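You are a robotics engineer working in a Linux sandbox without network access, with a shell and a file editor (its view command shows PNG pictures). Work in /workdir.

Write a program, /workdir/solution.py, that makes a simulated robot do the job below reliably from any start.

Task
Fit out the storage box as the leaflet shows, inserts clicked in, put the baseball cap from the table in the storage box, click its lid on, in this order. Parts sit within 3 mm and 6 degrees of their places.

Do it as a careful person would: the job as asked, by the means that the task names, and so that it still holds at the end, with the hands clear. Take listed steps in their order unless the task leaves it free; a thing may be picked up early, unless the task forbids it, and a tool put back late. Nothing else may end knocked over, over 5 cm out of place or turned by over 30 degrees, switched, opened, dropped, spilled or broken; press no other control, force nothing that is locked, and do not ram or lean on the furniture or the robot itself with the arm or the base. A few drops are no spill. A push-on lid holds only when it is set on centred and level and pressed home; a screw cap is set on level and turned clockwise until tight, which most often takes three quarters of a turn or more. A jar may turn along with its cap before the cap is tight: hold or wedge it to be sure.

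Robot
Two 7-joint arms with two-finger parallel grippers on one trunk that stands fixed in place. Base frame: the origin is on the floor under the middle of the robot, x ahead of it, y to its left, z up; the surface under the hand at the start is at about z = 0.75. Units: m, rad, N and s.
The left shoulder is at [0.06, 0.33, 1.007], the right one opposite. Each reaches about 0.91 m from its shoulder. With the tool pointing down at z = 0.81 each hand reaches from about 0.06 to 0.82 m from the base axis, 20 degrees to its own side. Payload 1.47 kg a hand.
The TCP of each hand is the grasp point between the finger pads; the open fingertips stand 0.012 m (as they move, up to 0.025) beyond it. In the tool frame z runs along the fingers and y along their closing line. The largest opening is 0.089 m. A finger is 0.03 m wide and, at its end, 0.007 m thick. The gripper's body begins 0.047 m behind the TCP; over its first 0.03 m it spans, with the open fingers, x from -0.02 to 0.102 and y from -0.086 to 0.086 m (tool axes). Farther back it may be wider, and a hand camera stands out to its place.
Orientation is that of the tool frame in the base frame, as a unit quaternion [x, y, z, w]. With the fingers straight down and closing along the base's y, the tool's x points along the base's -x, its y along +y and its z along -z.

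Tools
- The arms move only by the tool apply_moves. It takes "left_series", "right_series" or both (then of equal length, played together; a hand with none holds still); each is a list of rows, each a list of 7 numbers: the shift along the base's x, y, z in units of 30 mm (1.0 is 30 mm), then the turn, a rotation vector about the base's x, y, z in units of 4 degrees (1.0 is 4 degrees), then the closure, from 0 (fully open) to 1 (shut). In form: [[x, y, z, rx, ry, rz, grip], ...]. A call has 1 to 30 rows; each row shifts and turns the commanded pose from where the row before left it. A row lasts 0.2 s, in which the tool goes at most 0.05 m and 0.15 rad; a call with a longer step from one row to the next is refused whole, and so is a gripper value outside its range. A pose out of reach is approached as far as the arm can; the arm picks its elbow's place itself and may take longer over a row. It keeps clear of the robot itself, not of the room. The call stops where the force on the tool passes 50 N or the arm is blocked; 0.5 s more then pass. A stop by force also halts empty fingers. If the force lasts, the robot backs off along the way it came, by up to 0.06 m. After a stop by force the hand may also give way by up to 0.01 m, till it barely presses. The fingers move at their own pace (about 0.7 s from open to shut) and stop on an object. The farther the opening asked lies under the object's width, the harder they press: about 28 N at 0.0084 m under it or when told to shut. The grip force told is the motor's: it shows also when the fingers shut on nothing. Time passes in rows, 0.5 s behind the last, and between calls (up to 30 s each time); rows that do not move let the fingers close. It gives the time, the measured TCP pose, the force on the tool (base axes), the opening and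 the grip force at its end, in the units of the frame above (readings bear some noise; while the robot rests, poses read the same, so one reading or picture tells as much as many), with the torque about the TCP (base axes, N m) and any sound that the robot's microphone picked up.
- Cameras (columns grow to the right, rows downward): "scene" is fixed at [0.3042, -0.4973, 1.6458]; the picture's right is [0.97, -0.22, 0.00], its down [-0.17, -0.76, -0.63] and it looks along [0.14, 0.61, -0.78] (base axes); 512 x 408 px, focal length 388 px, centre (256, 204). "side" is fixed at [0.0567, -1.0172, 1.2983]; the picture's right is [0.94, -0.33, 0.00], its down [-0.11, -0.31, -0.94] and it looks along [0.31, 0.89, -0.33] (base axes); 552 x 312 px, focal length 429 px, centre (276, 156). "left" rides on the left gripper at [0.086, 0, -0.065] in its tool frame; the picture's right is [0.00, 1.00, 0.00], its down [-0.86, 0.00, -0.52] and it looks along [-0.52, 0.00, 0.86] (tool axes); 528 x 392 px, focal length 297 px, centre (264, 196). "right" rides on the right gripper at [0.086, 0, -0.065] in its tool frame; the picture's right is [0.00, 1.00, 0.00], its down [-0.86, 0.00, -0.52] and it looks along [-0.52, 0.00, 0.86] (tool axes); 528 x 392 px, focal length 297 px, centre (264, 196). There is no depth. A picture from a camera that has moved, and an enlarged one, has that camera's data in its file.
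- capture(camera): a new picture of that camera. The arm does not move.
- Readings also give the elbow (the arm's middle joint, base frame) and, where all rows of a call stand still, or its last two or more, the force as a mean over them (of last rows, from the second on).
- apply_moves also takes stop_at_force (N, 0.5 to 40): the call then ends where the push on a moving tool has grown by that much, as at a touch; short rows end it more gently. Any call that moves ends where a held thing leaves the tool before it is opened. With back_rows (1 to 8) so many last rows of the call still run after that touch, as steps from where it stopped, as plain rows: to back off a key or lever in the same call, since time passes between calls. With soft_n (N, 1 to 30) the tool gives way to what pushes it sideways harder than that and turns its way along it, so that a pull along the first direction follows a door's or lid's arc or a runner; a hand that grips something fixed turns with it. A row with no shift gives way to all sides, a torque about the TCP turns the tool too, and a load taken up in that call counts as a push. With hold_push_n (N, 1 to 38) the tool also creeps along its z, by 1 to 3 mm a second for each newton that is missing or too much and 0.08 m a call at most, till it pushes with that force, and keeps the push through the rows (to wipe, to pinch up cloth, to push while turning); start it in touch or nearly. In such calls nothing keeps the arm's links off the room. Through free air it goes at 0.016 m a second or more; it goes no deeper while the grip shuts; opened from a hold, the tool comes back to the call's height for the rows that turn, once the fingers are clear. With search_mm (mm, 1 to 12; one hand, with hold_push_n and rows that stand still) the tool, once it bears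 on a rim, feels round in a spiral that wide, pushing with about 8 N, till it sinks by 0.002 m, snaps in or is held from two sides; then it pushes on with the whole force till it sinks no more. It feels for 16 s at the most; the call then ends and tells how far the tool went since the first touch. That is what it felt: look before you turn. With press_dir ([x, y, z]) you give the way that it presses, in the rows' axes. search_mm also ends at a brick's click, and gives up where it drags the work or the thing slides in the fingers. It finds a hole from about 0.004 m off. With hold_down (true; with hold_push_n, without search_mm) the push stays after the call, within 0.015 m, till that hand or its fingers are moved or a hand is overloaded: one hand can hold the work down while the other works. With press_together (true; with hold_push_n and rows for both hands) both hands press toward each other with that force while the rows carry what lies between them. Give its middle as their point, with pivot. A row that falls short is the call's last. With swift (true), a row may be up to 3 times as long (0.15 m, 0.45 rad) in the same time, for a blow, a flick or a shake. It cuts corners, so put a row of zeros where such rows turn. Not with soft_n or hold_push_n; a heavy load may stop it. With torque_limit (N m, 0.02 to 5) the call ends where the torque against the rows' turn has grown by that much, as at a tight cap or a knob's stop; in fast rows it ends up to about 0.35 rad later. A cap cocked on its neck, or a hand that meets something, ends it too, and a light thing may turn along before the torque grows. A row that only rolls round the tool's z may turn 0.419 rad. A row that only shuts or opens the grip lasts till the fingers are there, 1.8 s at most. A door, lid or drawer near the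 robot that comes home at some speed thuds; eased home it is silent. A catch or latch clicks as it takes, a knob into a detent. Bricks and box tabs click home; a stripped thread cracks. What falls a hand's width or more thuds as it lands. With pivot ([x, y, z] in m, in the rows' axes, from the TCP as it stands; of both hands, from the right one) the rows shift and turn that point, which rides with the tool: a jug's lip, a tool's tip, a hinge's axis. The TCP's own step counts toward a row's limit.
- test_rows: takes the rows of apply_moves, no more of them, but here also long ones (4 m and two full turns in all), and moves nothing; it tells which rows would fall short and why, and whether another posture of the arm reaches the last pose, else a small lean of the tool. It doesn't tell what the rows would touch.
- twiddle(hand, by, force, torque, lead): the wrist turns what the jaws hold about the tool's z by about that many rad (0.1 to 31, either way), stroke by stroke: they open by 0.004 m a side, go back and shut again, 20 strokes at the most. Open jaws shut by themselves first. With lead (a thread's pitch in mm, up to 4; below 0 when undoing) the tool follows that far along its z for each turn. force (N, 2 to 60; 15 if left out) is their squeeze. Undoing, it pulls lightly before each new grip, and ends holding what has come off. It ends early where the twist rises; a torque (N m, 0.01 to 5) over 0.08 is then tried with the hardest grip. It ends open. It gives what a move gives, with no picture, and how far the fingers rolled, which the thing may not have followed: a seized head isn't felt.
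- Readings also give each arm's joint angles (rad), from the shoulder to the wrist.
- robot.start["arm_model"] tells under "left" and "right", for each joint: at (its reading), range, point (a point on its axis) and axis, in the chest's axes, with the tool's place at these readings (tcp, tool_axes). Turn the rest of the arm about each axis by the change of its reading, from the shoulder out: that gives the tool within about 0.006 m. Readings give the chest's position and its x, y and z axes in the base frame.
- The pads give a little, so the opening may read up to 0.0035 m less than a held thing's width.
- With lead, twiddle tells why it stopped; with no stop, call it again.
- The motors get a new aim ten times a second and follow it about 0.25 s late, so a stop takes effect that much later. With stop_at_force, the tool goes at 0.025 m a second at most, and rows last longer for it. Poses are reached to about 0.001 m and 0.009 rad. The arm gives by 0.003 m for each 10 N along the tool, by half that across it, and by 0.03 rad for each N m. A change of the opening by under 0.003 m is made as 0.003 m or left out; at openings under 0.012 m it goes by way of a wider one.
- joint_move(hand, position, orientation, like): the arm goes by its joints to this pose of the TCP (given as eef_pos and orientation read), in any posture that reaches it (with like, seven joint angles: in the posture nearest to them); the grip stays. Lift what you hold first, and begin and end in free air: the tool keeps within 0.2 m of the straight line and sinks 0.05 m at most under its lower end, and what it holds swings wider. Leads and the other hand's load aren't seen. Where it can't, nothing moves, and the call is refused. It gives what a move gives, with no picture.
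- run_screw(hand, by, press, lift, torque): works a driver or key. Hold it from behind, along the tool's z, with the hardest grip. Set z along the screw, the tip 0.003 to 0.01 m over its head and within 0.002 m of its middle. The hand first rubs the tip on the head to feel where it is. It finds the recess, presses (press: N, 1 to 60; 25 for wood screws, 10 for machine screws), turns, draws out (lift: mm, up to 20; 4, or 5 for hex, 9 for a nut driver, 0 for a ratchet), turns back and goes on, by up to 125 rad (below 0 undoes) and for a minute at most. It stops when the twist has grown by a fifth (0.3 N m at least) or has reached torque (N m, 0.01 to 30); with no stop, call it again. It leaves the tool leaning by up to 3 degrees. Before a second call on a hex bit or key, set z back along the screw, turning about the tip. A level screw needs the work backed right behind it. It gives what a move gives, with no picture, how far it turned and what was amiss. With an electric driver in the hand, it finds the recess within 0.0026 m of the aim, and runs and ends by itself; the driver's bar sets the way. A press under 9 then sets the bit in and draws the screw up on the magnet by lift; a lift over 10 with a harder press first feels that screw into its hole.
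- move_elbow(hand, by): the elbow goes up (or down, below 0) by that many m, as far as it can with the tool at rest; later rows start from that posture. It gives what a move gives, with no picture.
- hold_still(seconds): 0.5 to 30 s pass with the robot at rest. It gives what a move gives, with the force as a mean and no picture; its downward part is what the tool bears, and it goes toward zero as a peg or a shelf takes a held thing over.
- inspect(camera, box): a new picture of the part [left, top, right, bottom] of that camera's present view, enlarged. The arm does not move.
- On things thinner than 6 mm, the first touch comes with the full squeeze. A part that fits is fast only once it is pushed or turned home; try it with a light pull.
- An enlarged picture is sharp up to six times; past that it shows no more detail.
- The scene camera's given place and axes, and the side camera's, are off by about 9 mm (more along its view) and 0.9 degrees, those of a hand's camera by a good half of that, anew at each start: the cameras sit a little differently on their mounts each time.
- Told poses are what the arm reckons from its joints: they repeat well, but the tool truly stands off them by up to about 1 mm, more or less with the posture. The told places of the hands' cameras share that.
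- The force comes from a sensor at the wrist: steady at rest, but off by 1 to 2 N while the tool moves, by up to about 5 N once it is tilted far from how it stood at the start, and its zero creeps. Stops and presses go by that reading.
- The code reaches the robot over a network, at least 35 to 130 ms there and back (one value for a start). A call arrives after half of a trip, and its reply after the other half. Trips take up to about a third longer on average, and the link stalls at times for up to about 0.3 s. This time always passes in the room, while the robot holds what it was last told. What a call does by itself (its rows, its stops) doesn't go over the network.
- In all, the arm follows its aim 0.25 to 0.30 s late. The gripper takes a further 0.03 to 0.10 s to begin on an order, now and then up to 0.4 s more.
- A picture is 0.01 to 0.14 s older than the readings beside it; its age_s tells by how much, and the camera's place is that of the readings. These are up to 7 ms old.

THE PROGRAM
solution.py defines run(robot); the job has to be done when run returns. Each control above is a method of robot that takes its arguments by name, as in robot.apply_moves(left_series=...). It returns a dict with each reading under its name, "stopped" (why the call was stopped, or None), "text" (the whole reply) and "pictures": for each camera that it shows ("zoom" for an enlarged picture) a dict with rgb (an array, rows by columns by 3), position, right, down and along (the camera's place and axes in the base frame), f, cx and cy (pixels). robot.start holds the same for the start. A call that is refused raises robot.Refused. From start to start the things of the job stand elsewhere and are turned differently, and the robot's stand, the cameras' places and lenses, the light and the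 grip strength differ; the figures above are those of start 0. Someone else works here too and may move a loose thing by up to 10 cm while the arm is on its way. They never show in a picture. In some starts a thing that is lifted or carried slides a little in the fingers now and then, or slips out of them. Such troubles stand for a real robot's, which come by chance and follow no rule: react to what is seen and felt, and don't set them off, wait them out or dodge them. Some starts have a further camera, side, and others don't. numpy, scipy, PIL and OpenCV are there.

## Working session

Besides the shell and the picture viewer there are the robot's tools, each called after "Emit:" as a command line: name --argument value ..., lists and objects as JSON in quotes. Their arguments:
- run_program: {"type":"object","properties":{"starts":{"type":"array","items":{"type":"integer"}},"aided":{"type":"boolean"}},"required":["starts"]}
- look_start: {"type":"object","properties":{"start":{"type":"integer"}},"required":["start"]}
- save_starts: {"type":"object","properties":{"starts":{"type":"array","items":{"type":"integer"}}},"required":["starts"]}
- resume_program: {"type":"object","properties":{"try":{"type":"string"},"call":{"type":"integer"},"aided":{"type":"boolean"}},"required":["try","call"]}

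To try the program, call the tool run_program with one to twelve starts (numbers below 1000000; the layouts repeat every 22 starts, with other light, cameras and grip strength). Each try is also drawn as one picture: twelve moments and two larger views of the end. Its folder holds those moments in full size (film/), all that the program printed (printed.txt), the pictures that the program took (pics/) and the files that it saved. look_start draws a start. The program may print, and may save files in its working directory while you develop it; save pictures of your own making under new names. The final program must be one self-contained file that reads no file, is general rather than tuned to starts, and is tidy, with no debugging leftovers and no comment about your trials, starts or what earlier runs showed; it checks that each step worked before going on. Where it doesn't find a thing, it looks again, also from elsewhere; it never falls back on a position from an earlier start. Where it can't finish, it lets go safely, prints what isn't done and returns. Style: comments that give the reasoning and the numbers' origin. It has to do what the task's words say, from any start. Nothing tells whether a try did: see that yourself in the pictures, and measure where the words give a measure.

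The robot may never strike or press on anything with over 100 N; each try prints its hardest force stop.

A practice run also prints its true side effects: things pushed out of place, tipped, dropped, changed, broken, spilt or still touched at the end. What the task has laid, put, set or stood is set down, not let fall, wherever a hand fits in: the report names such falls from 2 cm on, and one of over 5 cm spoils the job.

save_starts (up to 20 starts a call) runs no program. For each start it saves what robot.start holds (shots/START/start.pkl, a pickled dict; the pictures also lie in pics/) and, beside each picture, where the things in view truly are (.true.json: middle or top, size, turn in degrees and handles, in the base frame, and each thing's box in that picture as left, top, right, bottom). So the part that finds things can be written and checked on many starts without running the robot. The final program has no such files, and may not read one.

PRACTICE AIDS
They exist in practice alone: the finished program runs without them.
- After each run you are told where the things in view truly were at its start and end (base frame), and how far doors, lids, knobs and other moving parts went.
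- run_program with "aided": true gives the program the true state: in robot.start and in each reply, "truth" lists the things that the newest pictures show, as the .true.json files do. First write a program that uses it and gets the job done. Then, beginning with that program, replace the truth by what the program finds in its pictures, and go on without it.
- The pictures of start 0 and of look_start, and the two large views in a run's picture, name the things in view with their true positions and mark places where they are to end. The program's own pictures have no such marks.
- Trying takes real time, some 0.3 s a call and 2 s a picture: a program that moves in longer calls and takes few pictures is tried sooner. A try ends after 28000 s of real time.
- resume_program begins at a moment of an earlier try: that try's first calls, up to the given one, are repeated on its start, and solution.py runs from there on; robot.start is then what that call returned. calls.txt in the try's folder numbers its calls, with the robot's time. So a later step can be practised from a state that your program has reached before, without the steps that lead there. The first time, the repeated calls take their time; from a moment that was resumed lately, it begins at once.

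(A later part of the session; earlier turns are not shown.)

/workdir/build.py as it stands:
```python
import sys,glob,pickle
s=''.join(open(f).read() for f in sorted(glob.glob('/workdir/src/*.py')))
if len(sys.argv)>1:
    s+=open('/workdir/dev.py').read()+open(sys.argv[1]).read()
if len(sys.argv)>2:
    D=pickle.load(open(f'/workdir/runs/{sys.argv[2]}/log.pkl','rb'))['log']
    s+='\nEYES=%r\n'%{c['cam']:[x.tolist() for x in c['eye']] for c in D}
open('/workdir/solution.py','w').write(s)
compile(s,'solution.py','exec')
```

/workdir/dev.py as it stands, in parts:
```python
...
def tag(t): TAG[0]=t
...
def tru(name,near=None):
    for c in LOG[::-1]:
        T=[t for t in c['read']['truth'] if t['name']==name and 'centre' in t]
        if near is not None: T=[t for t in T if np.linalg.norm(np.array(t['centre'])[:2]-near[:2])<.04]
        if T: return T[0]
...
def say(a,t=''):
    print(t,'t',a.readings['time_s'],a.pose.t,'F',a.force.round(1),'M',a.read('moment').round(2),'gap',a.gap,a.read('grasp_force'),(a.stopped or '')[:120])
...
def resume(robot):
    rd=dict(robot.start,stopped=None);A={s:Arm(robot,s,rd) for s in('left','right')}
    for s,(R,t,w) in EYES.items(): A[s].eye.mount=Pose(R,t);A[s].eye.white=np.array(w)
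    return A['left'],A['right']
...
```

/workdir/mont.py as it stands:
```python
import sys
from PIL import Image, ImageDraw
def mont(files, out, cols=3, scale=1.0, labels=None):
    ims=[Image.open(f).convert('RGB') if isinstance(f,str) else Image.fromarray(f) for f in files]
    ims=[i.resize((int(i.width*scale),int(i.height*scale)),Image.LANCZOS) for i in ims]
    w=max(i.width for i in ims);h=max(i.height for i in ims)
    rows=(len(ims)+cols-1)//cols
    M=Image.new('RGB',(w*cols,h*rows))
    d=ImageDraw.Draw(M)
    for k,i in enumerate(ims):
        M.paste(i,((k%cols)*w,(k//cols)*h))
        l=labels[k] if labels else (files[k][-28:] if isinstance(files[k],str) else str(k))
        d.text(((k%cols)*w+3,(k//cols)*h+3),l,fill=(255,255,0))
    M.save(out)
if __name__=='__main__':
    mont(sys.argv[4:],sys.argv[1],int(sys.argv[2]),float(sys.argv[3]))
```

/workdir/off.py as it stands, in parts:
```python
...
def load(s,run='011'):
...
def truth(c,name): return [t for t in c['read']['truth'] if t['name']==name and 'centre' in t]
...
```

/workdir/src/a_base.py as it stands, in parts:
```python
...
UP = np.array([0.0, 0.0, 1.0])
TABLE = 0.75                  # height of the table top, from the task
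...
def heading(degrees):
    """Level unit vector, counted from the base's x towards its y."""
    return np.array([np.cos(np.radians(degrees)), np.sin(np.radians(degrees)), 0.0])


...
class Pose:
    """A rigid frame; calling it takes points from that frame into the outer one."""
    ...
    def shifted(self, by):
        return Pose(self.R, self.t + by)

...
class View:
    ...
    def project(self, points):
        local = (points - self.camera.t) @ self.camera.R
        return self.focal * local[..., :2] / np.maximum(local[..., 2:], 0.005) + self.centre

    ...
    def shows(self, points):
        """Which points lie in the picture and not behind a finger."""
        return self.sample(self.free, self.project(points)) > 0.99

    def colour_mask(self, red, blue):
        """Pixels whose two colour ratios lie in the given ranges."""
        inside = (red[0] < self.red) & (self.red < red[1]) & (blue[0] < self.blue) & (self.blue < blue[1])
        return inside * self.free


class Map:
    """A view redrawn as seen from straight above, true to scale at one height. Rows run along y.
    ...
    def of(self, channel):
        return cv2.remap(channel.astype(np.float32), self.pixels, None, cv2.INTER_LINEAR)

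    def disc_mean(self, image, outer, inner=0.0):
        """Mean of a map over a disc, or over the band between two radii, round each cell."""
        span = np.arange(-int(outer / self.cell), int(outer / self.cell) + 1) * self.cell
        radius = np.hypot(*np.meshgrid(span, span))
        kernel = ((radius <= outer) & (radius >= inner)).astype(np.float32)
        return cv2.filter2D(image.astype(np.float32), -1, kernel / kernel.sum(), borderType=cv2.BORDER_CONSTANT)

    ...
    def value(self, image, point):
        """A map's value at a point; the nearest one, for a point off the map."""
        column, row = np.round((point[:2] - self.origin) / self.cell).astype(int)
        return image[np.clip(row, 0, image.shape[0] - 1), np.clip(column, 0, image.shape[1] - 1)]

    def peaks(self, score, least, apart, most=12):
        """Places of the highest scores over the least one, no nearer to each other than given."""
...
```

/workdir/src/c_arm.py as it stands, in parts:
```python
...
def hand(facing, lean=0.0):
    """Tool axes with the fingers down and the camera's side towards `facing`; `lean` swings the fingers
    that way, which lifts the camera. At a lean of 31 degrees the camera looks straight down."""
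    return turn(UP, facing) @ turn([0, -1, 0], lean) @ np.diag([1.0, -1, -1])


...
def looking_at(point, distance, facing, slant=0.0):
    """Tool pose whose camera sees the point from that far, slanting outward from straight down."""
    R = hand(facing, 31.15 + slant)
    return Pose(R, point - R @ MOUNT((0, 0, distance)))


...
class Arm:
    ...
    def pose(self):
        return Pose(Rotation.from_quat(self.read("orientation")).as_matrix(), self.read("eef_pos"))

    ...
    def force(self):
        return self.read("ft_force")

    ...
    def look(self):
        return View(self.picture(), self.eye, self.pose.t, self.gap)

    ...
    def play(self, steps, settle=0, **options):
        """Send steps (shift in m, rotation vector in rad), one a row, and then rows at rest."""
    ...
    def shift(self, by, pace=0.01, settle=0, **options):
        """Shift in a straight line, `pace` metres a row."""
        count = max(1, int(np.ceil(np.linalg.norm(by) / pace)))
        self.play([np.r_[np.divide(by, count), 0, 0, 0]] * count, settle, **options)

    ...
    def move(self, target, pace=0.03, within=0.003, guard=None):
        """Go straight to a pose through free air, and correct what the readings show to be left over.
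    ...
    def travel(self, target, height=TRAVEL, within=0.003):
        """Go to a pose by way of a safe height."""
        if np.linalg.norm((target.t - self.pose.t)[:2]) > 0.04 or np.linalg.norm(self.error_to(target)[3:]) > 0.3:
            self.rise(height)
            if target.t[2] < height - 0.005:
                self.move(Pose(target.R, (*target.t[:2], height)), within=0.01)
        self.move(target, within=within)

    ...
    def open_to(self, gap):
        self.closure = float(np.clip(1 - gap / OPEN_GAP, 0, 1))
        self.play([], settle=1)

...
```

```bash
cd /workdir
cat > t8.py <<'E'
from off import *
ims=[];lab=[]
for s in S:
    D=load(s)
    best=None
    for c in D['log']:
        if c['f']>400: continue
        t=truth(c,'baseball cap')
        if not t: continue
        v=c['v'];P=np.array(t[0]['corners']);n=v.shows(P).sum()
        d=np.linalg.norm(v.camera.t[:2]-np.array(t[0]['centre'])[:2])
        if best is None or (n,-d)>best[0]: best=((n,-d),c,t[0])
    _,c,t=best;v=c['v']
    ce=np.array(t['centre']);X,Y=np.meshgrid(np.arange(-130,130)*.001,np.arange(-170,170)*.001)
    P=np.stack([ce[0]-Y,ce[1]-X,np.full(X.shape,.77)],-1)
    im=cv2.remap(v.rgb,v.project(P).astype('f4'),None,cv2.INTER_LINEAR).clip(0,255).astype('u1')
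    ims.append(im);lab.append(f"{s} {c['cam']} {ce} {t['top_z']}")
mont(ims,'v/a.png',6,1,lab)
E
python3 t8.py; tail -3 runs/017_start0/calls.txt
```

```text
212 299.6 s apply_moves
213 300.8 s apply_moves
214 300.9 s capture
```

View /workdir/v/a.png

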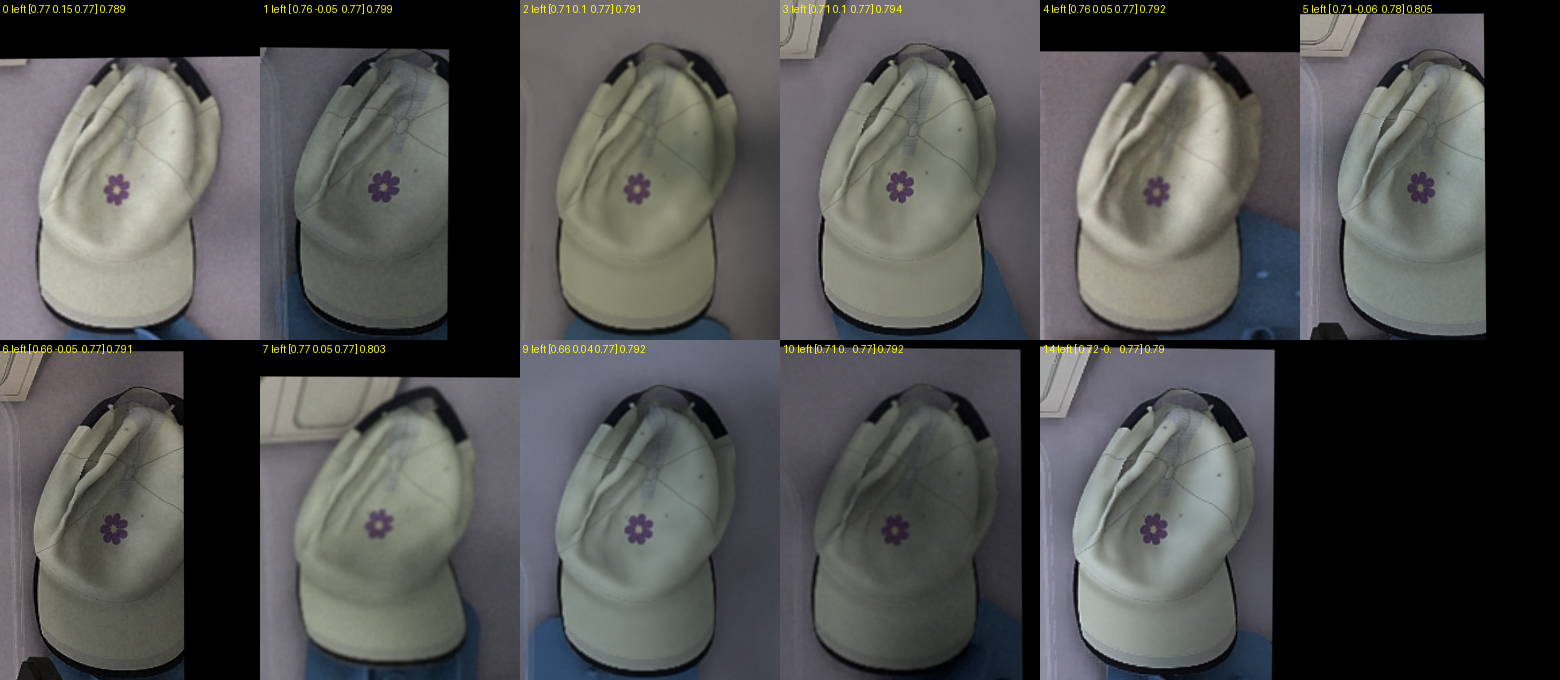

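```bash
cd /workdir; cat > exp/e5.py <<'E'
def others(robot):
    robot.capture(camera='scene');robot.capture(camera='side')
def cap():
    t=tru('baseball cap');print('   cap',t['centre'],t['top_z'],t['own_corners'],t['lies_open'])
def experiment(robot):
    L,R=resume(robot);L.play([],1)
    L.travel(looking_at(np.array([.75,.15,TABLE]),.33,0));tag('cap');v=L.look();cap()
    m=v.colour_mask((.1,.7),(.08,.8));ch=Map(v,.775,.001);sc=ch.disc_mean(ch.of(m),.014);P=ch.peaks(sc,.3,.03);print(P,[ch.value(sc,p) for p in P])
    F=P[0]
    R.travel(looking_at(np.array([.72,.25,.85]),.42,50,45),TABLE+.25)
    L.open_to(.06)
    Rr=hand(0,25);T=Pose(Rr,np.r_[F[:2],TABLE]+.024*UP-.008*heading(0))
    L.travel(T.shifted(.06*UP));L.look()
    for k in range(12):
        L.shift(-.005*UP,.005);say(L,'down')
        if L.force[2]>4: break
    L.look();R.look()
    L.open_to(0);say(L,'grip');L.look();R.look();cap()
    for h in(.04,.06,.1):
        L.shift(h*UP,.01,2);say(L,'up');L.look();R.look();cap()
    others(robot)
    L.move(Pose(Rr,[.64,.40,L.pose.t[2]]),.015);L.look();R.look();cap();others(robot)
E
python3 build.py exp/e5.py 012_start0
```

```text
(no output)
```

Emit:
resume_program --try "017_start0" --call 213 --aided true

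```text
start 0: the program ran to its end; ended at 342 s after 40 calls; force stops 0; side effects: white cap is still touched; picture: runs/018_start0/film.png
truly, at the start (base frame, m): storage box middle [0.652, 0.4, 0.8], turned -90.0 degrees; crown support middle [0.503, 0.096, 0.779], turned -41.0 degrees; brim rest middle [0.39, -0.218, 0.768], turned 0.0 degrees; cedar ring middle [0.386, -0.114, 0.766], turned -89.0 degrees; drying capsule middle [0.552, -0.114, 0.768], turned 98.0 degrees; cedar ring middle [0.467, -0.126, 0.766], turned -17.0 degrees; drying capsule middle [0.509, -0.277, 0.76], turned 45.0 degrees; baseball cap middle [0.766, 0.153, 0.766], its own corners [[0.63, 0.236, 0.754], [0.63, 0.09, 0.758], [0.843, 0.073, 0.77], [0.841, 0.204, 0.754]], 72% lying open; storage box top [0.652, 0.4, 0.753], turned -90.0 degrees; box lid middle [0.598, 0.713, 0.758], turned -92.0 degrees; cap storage board middle [0.455, 0.012, 0.754], turned -89.0 degrees
truly, at the end (base frame, m): storage box middle [0.652, 0.399, 0.8], turned -90.0 degrees; crown support middle [0.651, 0.4, 0.774], turned -90.0 degrees; brim rest middle [0.553, 0.4, 0.765], turned -91.0 degrees; cedar ring middle [0.659, 0.4, 0.763], turned -72.0 degrees; drying capsule middle [0.615, 0.4, 0.77], turned -131.0 degrees; cedar ring middle [0.467, -0.126, 0.766], turned -17.0 degrees; drying capsule middle [0.509, -0.277, 0.76], turned 45.0 degrees; baseball cap middle [0.657, 0.386, 0.91], its own corners [[0.556, 0.47, 0.904], [0.563, 0.33, 0.884], [0.683, 0.351, 0.822], [0.72, 0.41, 0.878]], 47% lying open; storage box top [0.652, 0.399, 0.753], turned -90.0 degrees; box lid middle [0.598, 0.713, 0.758], turned -92.0 degrees; cap storage board middle [0.455, 0.012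, 0.754], turned -89.0 degrees; cap storage leaflet middle [0.968, 0.47, 0.883], turned -88.0 degrees
   cap [0.766, 0.153, 0.764] 0.788 [[0.628, 0.235, 0.753], [0.631, 0.088, 0.753], [0.844, 0.074, 0.772], [0.84, 0.204, 0.753]] 0.73
[array([0.7497, 0.1617, 0.775 ])] [np.float32(0.61056346)]
down t 313.3 [0.7417 0.1615 0.8292] F [-0.2 -0.1 -0.3] M [ 0.01 -0.04  0.01] gap 0.0604 0.1 
down t 314.2 [0.7417 0.1614 0.824 ] F [-0.2  0.1 -0.4] M [ 0.   -0.04  0.01] gap 0.0604 0.1 
down t 315.0 [0.7419 0.1614 0.8195] F [-0.2  0.1 -0.4] M [ 0.   -0.05  0.01] gap 0.0604 0.0 
down t 315.9 [0.7417 0.1614 0.8143] F [-0.3  0.2 -0.4] M [-0.03 -0.06  0.  ] gap 0.0604 0.1 
down t 316.7 [0.742  0.1616 0.8093] F [ 0.  -0.1 -0.5] M [ 0.01 -0.03  0.01] gap 0.0604 0.1 
down t 317.6 [0.7421 0.1615 0.8046] F [-0.3  0.1 -0.3] M [-0.02 -0.06  0.02] gap 0.0604 0.1 
down t 318.4 [0.7421 0.1616 0.7993] F [-0.2 -0.1 -0.5] M [ 0.   -0.06  0.02] gap 0.0604 0.0 
down t 319.2 [0.742  0.1613 0.7943] F [-0.2 -0.1 -0.5] M [ 0.01 -0.04  0.02] gap 0.0604 0.0 
down t 320.3 [0.7421 0.1615 0.789 ] F [-0.5  0.  -0.4] M [-0.01 -0.07  0.02] gap 0.0604 0.0 
down t 321.2 [0.7421 0.1613 0.7842] F [-0.4  0.1 -0.3] M [-0.01 -0.05  0.01] gap 0.0604 0.0 
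down t 322.0 [0.7424 0.1612 0.7794] F [-0.4  0.1  0. ] M [-0.01 -0.04  0.01] gap 0.0604 0.2 
down t 322.9 [0.7431 0.1612 0.7778] F [-1.   0.2  4.4] M [-0.04  0.03  0.  ] gap 0.0608 0.1 
grip t 328.7 [0.7442 0.1602 0.7814] F [-0.9 -0.1  7.5] M [-0.04  0.    0.01] gap 0.0064 8.9 
   cap [0.771, 0.151, 0.762] 0.788 [[0.64, 0.229, 0.752], [0.64, 0.086, 0.752], [0.844, 0.081, 0.779], [0.845, 0.199, 0.758]] 0.66
up t 330.8 [0.7418 0.1613 0.8142] F [-0.5  0.2 -1. ] M [-0.04 -0.09  0.  ] gap 0.0064 8.7 
   cap [0.772, 0.152, 0.774] 0.813 [[0.651, 0.235, 0.754], [0.641, 0.093, 0.751], [0.845, 0.082, 0.778], [0.843, 0.194, 0.759]] 0.63
up t 333.2 [0.742  0.1615 0.8742] F [-0.4 -0.2 -1. ] M [ 0.02 -0.08  0.02] gap 0.0064 9.1 
   cap [0.768, 0.153, 0.817] 0.872 [[0.656, 0.232, 0.803], [0.657, 0.09, 0.796], [0.828, 0.104, 0.751], [0.821, 0.185, 0.779]] 0.52
up t 336.4 [0.7419 0.1617 0.9736] F [-0.3  0.2 -1. ] M [-0.03 -0.05  0.  ] gap 0.0064 8.7 
   cap [0.759, 0.148, 0.909] 0.971 [[0.66, 0.236, 0.905], [0.661, 0.095, 0.885], [0.785, 0.119, 0.819], [0.822, 0.169, 0.877]] 0.46
   cap [0.653, 0.385, 0.909] 0.972 [[0.558, 0.477, 0.91], [0.556, 0.337, 0.884], [0.671, 0.355, 0.818], [0.716, 0.401, 0.876]] 0.45
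```

```bash
cd /workdir; ls runs/018_start0/pics/*.png | tail -20 | tr '\n' ' '; python3 mont.py v/a.png 4 0.75 $(ls runs/018_start0/pics/*.png | tail -16)
```

```text
runs/018_start0/pics/257_left.png runs/018_start0/pics/261_left.png runs/018_start0/pics/275_left.png runs/018_start0/pics/276_right.png runs/018_start0/pics/278_left.png runs/018_start0/pics/279_right.png runs/018_start0/pics/281_left.png runs/018_start0/pics/282_right.png runs/018_start0/pics/284_left.png runs/018_start0/pics/285_right.png runs/018_start0/pics/288_left.png runs/018_start0/pics/289_right.png runs/018_start0/pics/290_scene.png runs/018_start0/pics/291_side.png runs/018_start0/pics/293_left.png runs/018_start0/pics/294_right.png runs/018_start0/pics/295_scene.png runs/018_start0/pics/296_side.png 
```

View /workdir/v/a.png

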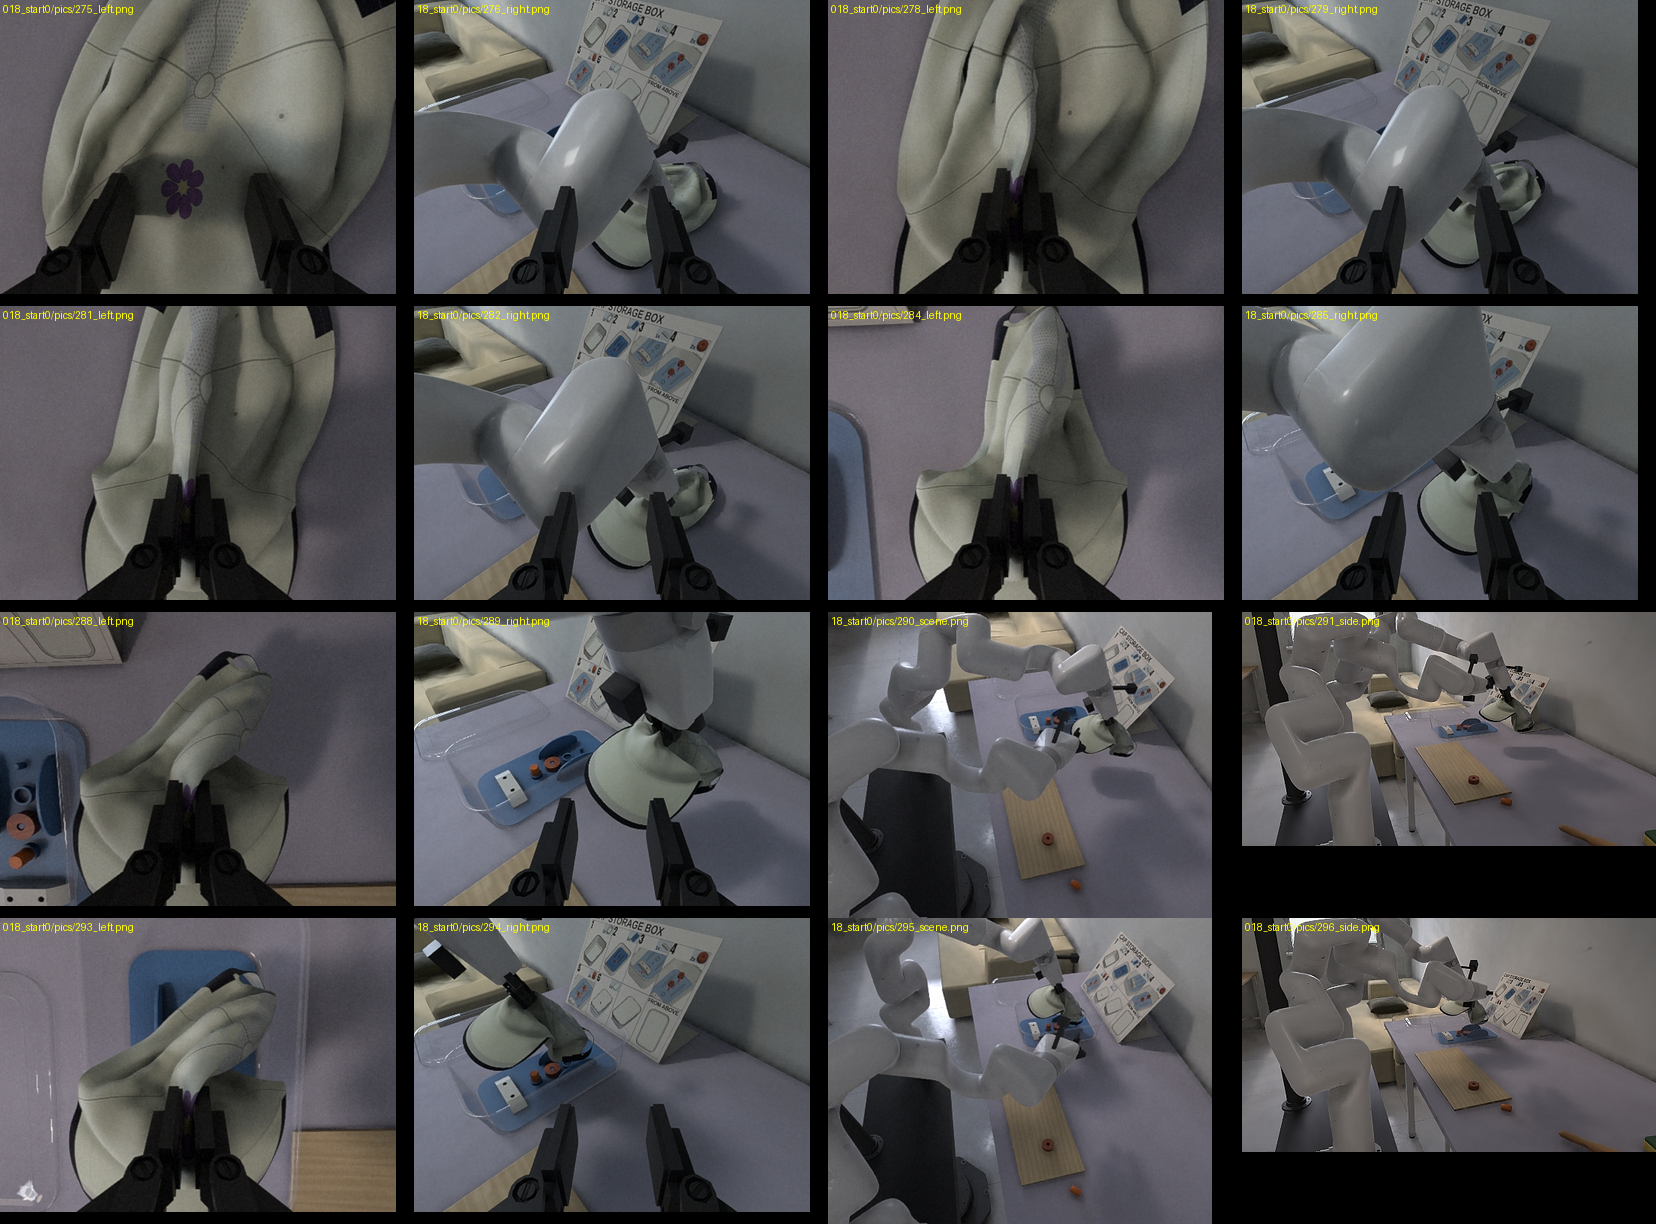

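```bash
cd /workdir; tail -12 runs/018_start0/calls.txt; cat > exp/e6.py <<'E'
def others(robot):
    robot.capture(camera='scene');robot.capture(camera='side')
def cap():
    t=tru('baseball cap');print('   cap',t['centre'],t['top_z'],t['own_corners'],t['lies_open'])
def experiment(robot):
    L,R=resume(robot);L.play([],1)
    Rr=hand(0,25)
    L.move(Pose(Rr,[.742,.16,1.04]),.015)
    R.move(looking_at(np.array([.65,.40,.82]),.42,65,50))
    L.move(Pose(Rr,[.69,.40,1.04]),.015);L.look();R.look();cap()
    for x,z in((.69,.93),(.66,.88),(.635,.85),(.635,.825)):
        L.move(Pose(Rr,[x,.40,z]),.008);say(L,'down');L.look();R.look();cap()
    L.open_to(.04);L.shift(.08*UP,.01);R.look();cap()
    L.open_to(1);L.travel(looking_at(np.array([.65,.40,TABLE]),.36,0));L.look();R.look();cap();others(robot)
E
python3 build.py exp/e6.py 012_start0
```

```text
242 333.3 s capture
243 333.4 s capture
244 336.4 s apply_moves
245 336.5 s capture
246 336.6 s capture
247 336.7 s capture
248 336.8 s capture
249 341.3 s apply_moves
250 341.4 s capture
251 341.5 s capture
252 341.6 s capture
253 341.7 s capture
```

Emit:
resume_program --try "018_start0" --call 244 --aided true

```text
start 0: the program ran to its end; ended at 363 s after 27 calls; force stops 0; side effects: none; picture: runs/019_start0/film.png
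truly, at the start (base frame, m): storage box middle [0.652, 0.4, 0.8], turned -90.0 degrees; crown support middle [0.503, 0.096, 0.779], turned -41.0 degrees; brim rest middle [0.39, -0.218, 0.768], turned 0.0 degrees; cedar ring middle [0.386, -0.114, 0.766], turned -89.0 degrees; drying capsule middle [0.552, -0.114, 0.768], turned 98.0 degrees; cedar ring middle [0.467, -0.126, 0.766], turned -17.0 degrees; drying capsule middle [0.509, -0.277, 0.76], turned 45.0 degrees; baseball cap middle [0.766, 0.153, 0.766], its own corners [[0.63, 0.236, 0.754], [0.63, 0.09, 0.758], [0.843, 0.073, 0.77], [0.841, 0.204, 0.754]], 72% lying open; storage box top [0.652, 0.4, 0.753], turned -90.0 degrees; box lid middle [0.598, 0.713, 0.758], turned -92.0 degrees; cap storage board middle [0.455, 0.012, 0.754], turned -89.0 degrees
truly, at the end (base frame, m): storage box middle [0.652, 0.399, 0.8], turned -90.0 degrees; crown support middle [0.651, 0.4, 0.774], turned -90.0 degrees; brim rest middle [0.553, 0.4, 0.765], turned -91.0 degrees; cedar ring middle [0.659, 0.4, 0.763], turned -72.0 degrees; drying capsule middle [0.615, 0.4, 0.77], turned -131.0 degrees; cedar ring middle [0.467, -0.126, 0.766], turned -17.0 degrees; drying capsule middle [0.509, -0.277, 0.76], turned 45.0 degrees; baseball cap middle [0.757, 0.153, 0.764], its own corners [[0.632, 0.244, 0.753], [0.614, 0.099, 0.752], [0.818, 0.095, 0.757], [0.84, 0.197, 0.754]], 68% lying open; storage box top [0.652, 0.399, 0.753], turned -90.0 degrees; box lid middle [0.598, 0.713, 0.758], turned -92.0 degrees; cap storage board middle [0.455, 0.012, 0.754], turned -89.0 degrees; cap storage leaflet middle [0.968, 0.47, 0.883], turned -88.0 degrees
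   cap [0.757, 0.153, 0.764] 0.792 [[0.632, 0.244, 0.753], [0.614, 0.099, 0.752], [0.818, 0.095, 0.757], [0.84, 0.197, 0.754]] 0.68
down t 349.5 [0.6909 0.3994 0.9301] F [-0.3 -0.2 -0.4] M [ 0.02 -0.05  0.02] gap 0.0068 0.0 
   cap [0.757, 0.153, 0.764] 0.792 [[0.632, 0.244, 0.753], [0.614, 0.099, 0.752], [0.818, 0.095, 0.757], [0.84, 0.197, 0.754]] 0.68
down t 352.1 [0.6591 0.4004 0.8798] F [-0.2  0.  -0.7] M [ 0.01 -0.07  0.01] gap 0.0068 0.1 
   cap [0.757, 0.153, 0.764] 0.792 [[0.632, 0.244, 0.753], [0.614, 0.099, 0.752], [0.818, 0.095, 0.757], [0.84, 0.197, 0.754]] 0.68
down t 354.2 [0.6357 0.3997 0.8501] F [-0.3 -0.1 -0.5] M [ 0.02 -0.05  0.02] gap 0.0068 0.1 
   cap [0.757, 0.153, 0.764] 0.792 [[0.632, 0.244, 0.753], [0.614, 0.099, 0.752], [0.818, 0.095, 0.757], [0.84, 0.197, 0.754]] 0.68
down t 356.1 [0.6351 0.4    0.8249] F [-0.2  0.  -0.7] M [ 0.01 -0.06  0.01] gap 0.0068 0.0 
   cap [0.757, 0.153, 0.764] 0.792 [[0.632, 0.244, 0.753], [0.614, 0.099, 0.752], [0.818, 0.095, 0.757], [0.84, 0.197, 0.754]] 0.68
   cap [0.757, 0.153, 0.764] 0.792 [[0.632, 0.244, 0.753], [0.614, 0.099, 0.752], [0.818, 0.095, 0.757], [0.84, 0.197, 0.754]] 0.68
   cap [0.757, 0.153, 0.764] 0.792 [[0.632, 0.244, 0.753], [0.614, 0.099, 0.752], [0.818, 0.095, 0.757], [0.84, 0.197, 0.754]] 0.68
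```

```bash
cd /workdir; python3 mont.py v/a.png 5 0.62 $(ls runs/019_start0/pics/*.png | tail -15)
```

```text
(no output)
```

View /workdir/v/a.png

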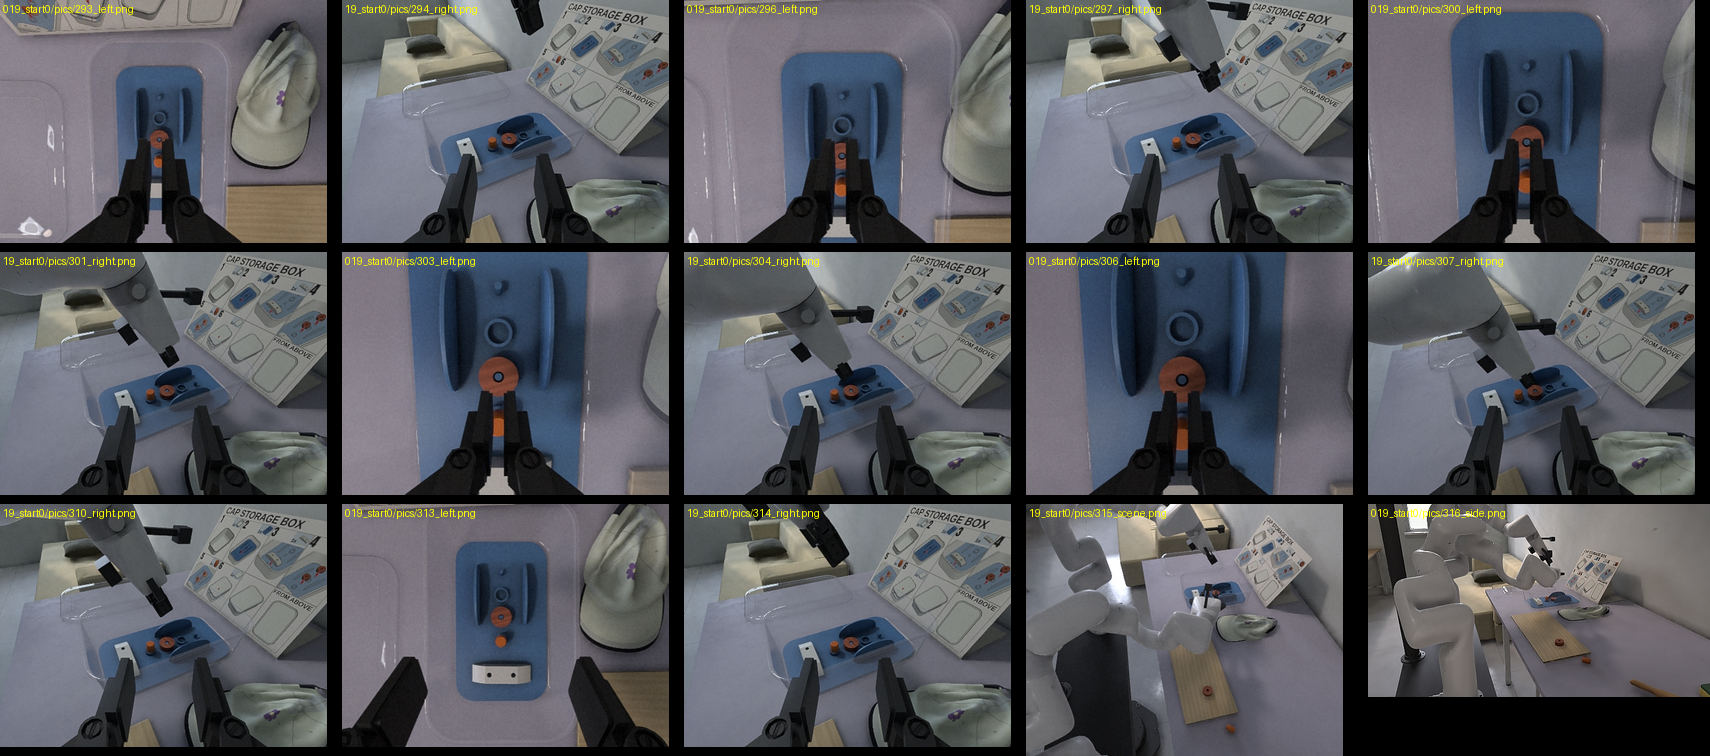

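```bash
cd /workdir; sed -i 's/L,R=resume(robot);L.play(\[\],1)/L,R=resume(robot);L.closure=1.0;L.play([],1)/' exp/e6.py; python3 build.py exp/e6.py 012_start0
```

```text
(no output)
```

Emit:
resume_program --try "018_start0" --call 244 --aided true

```text
start 0: the program ran to its end; ended at 363 s after 27 calls; force stops 0; side effects: none; picture: runs/020_start0/film.png
truly, at the start (base frame, m): storage box middle [0.652, 0.4, 0.8], turned -90.0 degrees; crown support middle [0.503, 0.096, 0.779], turned -41.0 degrees; brim rest middle [0.39, -0.218, 0.768], turned 0.0 degrees; cedar ring middle [0.386, -0.114, 0.766], turned -89.0 degrees; drying capsule middle [0.552, -0.114, 0.768], turned 98.0 degrees; cedar ring middle [0.467, -0.126, 0.766], turned -17.0 degrees; drying capsule middle [0.509, -0.277, 0.76], turned 45.0 degrees; baseball cap middle [0.766, 0.153, 0.766], its own corners [[0.63, 0.236, 0.754], [0.63, 0.09, 0.758], [0.843, 0.073, 0.77], [0.841, 0.204, 0.754]], 72% lying open; storage box top [0.652, 0.4, 0.753], turned -90.0 degrees; box lid middle [0.598, 0.713, 0.758], turned -92.0 degrees; cap storage board middle [0.455, 0.012, 0.754], turned -89.0 degrees
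truly, at the end (base frame, m): storage box middle [0.652, 0.399, 0.8], turned -90.0 degrees; crown support middle [0.651, 0.4, 0.774], turned -90.0 degrees; cedar ring middle [0.467, -0.126, 0.766], turned -17.0 degrees; drying capsule middle [0.509, -0.277, 0.76], turned 45.0 degrees; baseball cap middle [0.665, 0.402, 0.788], its own corners [[0.519, 0.442, 0.77], [0.566, 0.307, 0.758], [0.736, 0.361, 0.758], [0.715, 0.44, 0.756]], 57% lying open; storage box top [0.652, 0.399, 0.753], turned -90.0 degrees; box lid middle [0.598, 0.713, 0.758], turned -92.0 degrees; cap storage board middle [0.455, 0.012, 0.754], turned -89.0 degrees; cap storage leaflet middle [0.968, 0.47, 0.883], turned -88.0 degrees
   cap [0.707, 0.386, 0.976] 1.038 [[0.606, 0.472, 0.971], [0.609, 0.331, 0.952], [0.733, 0.357, 0.885], [0.769, 0.407, 0.943]] 0.46
down t 348.9 [0.6907 0.3996 0.9304] F [-0.3  0.2 -0.8] M [-0.01 -0.04  0.  ] gap 0.0064 9.4 
   cap [0.709, 0.388, 0.866] 0.928 [[0.608, 0.472, 0.861], [0.612, 0.332, 0.84], [0.74, 0.364, 0.775], [0.773, 0.409, 0.836]] 0.46
down t 351.6 [0.6597 0.4007 0.8797] F [-0.2  0.5 -1.1] M [-0.04 -0.06 -0.01] gap 0.0064 8.5 
   cap [0.686, 0.395, 0.82] 0.878 [[0.569, 0.461, 0.806], [0.598, 0.323, 0.788], [0.732, 0.359, 0.757], [0.741, 0.432, 0.788]] 0.47
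down t 353.6 [0.6352 0.3998 0.8507] F [ 0.  -0.1 -0.7] M [ 0.02 -0.02  0.02] gap 0.0064 8.5 
   cap [0.668, 0.399, 0.8] 0.849 [[0.539, 0.447, 0.773], [0.578, 0.311, 0.77], [0.736, 0.36, 0.758], [0.716, 0.433, 0.758]] 0.51
down t 355.5 [0.6356 0.4002 0.8253] F [-0.2  0.1 -0.3] M [ 0.   -0.02  0.01] gap 0.0064 8.3 
   cap [0.665, 0.399, 0.787] 0.824 [[0.523, 0.442, 0.77], [0.566, 0.307, 0.76], [0.737, 0.361, 0.758], [0.718, 0.439, 0.756]] 0.54
   cap [0.665, 0.402, 0.788] 0.827 [[0.519, 0.442, 0.77], [0.566, 0.307, 0.758], [0.736, 0.361, 0.758], [0.715, 0.44, 0.756]] 0.57
   cap [0.665, 0.402, 0.788] 0.827 [[0.519, 0.442, 0.77], [0.566, 0.307, 0.758], [0.736, 0.361, 0.758], [0.715, 0.44, 0.756]] 0.57
```

```bash
cd /workdir; python3 mont.py v/a.png 5 0.62 $(ls runs/020_start0/pics/*.png | tail -15)
```

```text
(no output)
```

View /workdir/v/a.png

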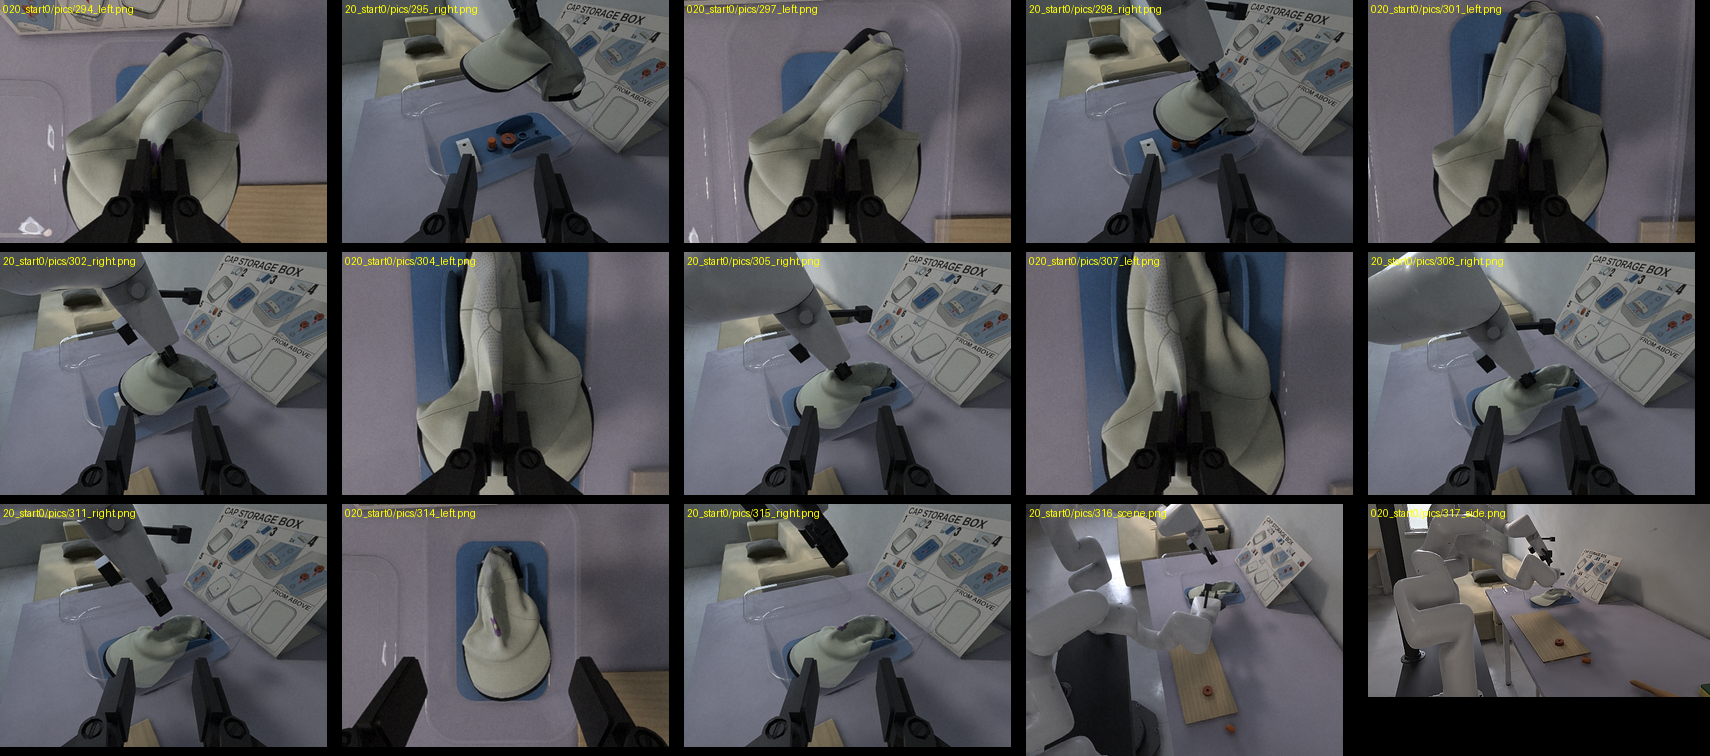

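```bash
cd /workdir
python3 - <<'E'
from mont import mont
import glob
fs=[f'shots/{s}/pics/000_scene.png' for s in range(22)]
mont(fs,'v/a.png',6,.6,[str(s) for s in range(22)])
E
```

```text
(no output)
```

View /workdir/v/a.png

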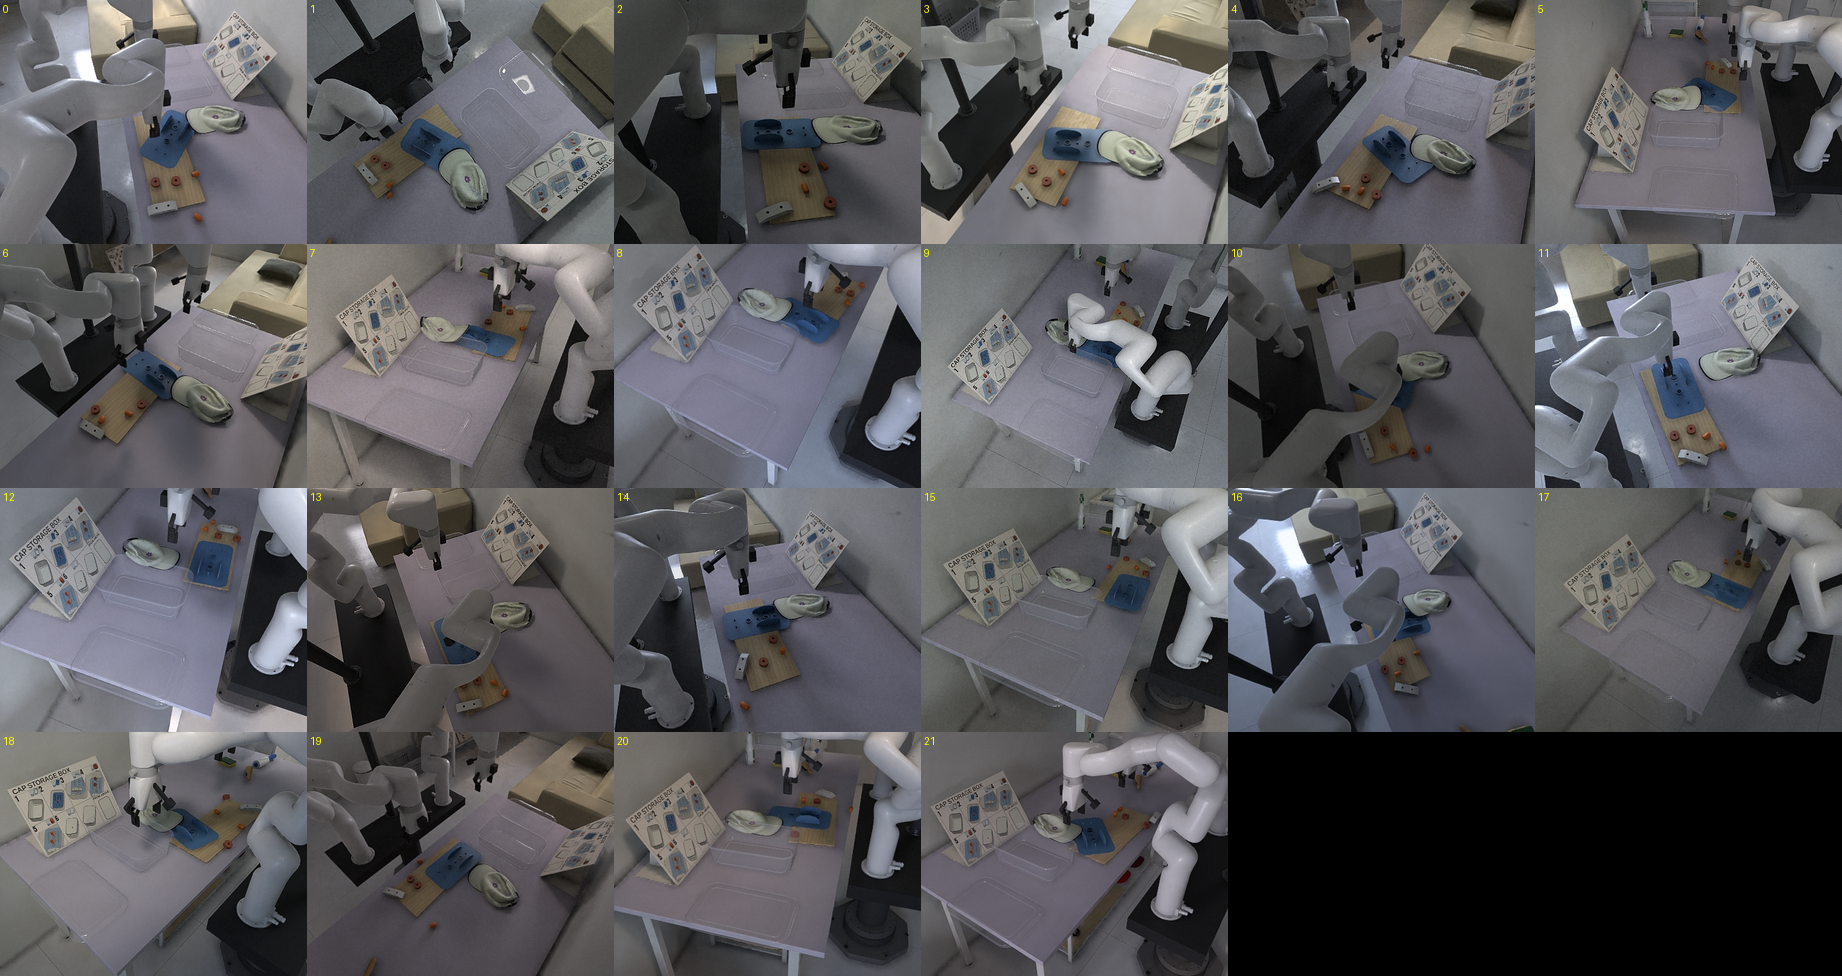

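```bash
cd /workdir; cat > t9.py <<'E'
from off import *
ims=[];lab=[]
for run,SS in(('011',S),('007',(11,12,13,15,19))):
  for s in SS:
    D=load(s,run)
    best=None
    for c in D['log']:
        if c['f']>400 or c['cam']!='left': continue
        t=truth(c,'box lid')
        if not t: continue
        v=c['v'];d=np.linalg.norm(v.camera.t[:2]-np.array(t[0]['centre'])[:2]-[0,.05])
        if best is None or -d>best[0]: best=(-d,c,t[0])
    _,c,t=best;v=c['v']
    ce=np.array(t['centre']);X,Y=np.meshgrid(np.arange(-75,125)*.002,np.arange(-130,130)*.002)
    P=np.stack([ce[0]-Y,ce[1]+X[:,::-1],np.full(X.shape,.75)],-1)
    im=cv2.remap(v.rgb,v.project(P).astype('f4'),None,cv2.INTER_LINEAR).clip(0,255).astype('u1')
    ims.append(im);lab.append(f"{s} {v.camera.t-ce}")
mont(ims,'v/a.png',8,1.1,lab)
E
python3 t9.py
```

```text
(no output)
```

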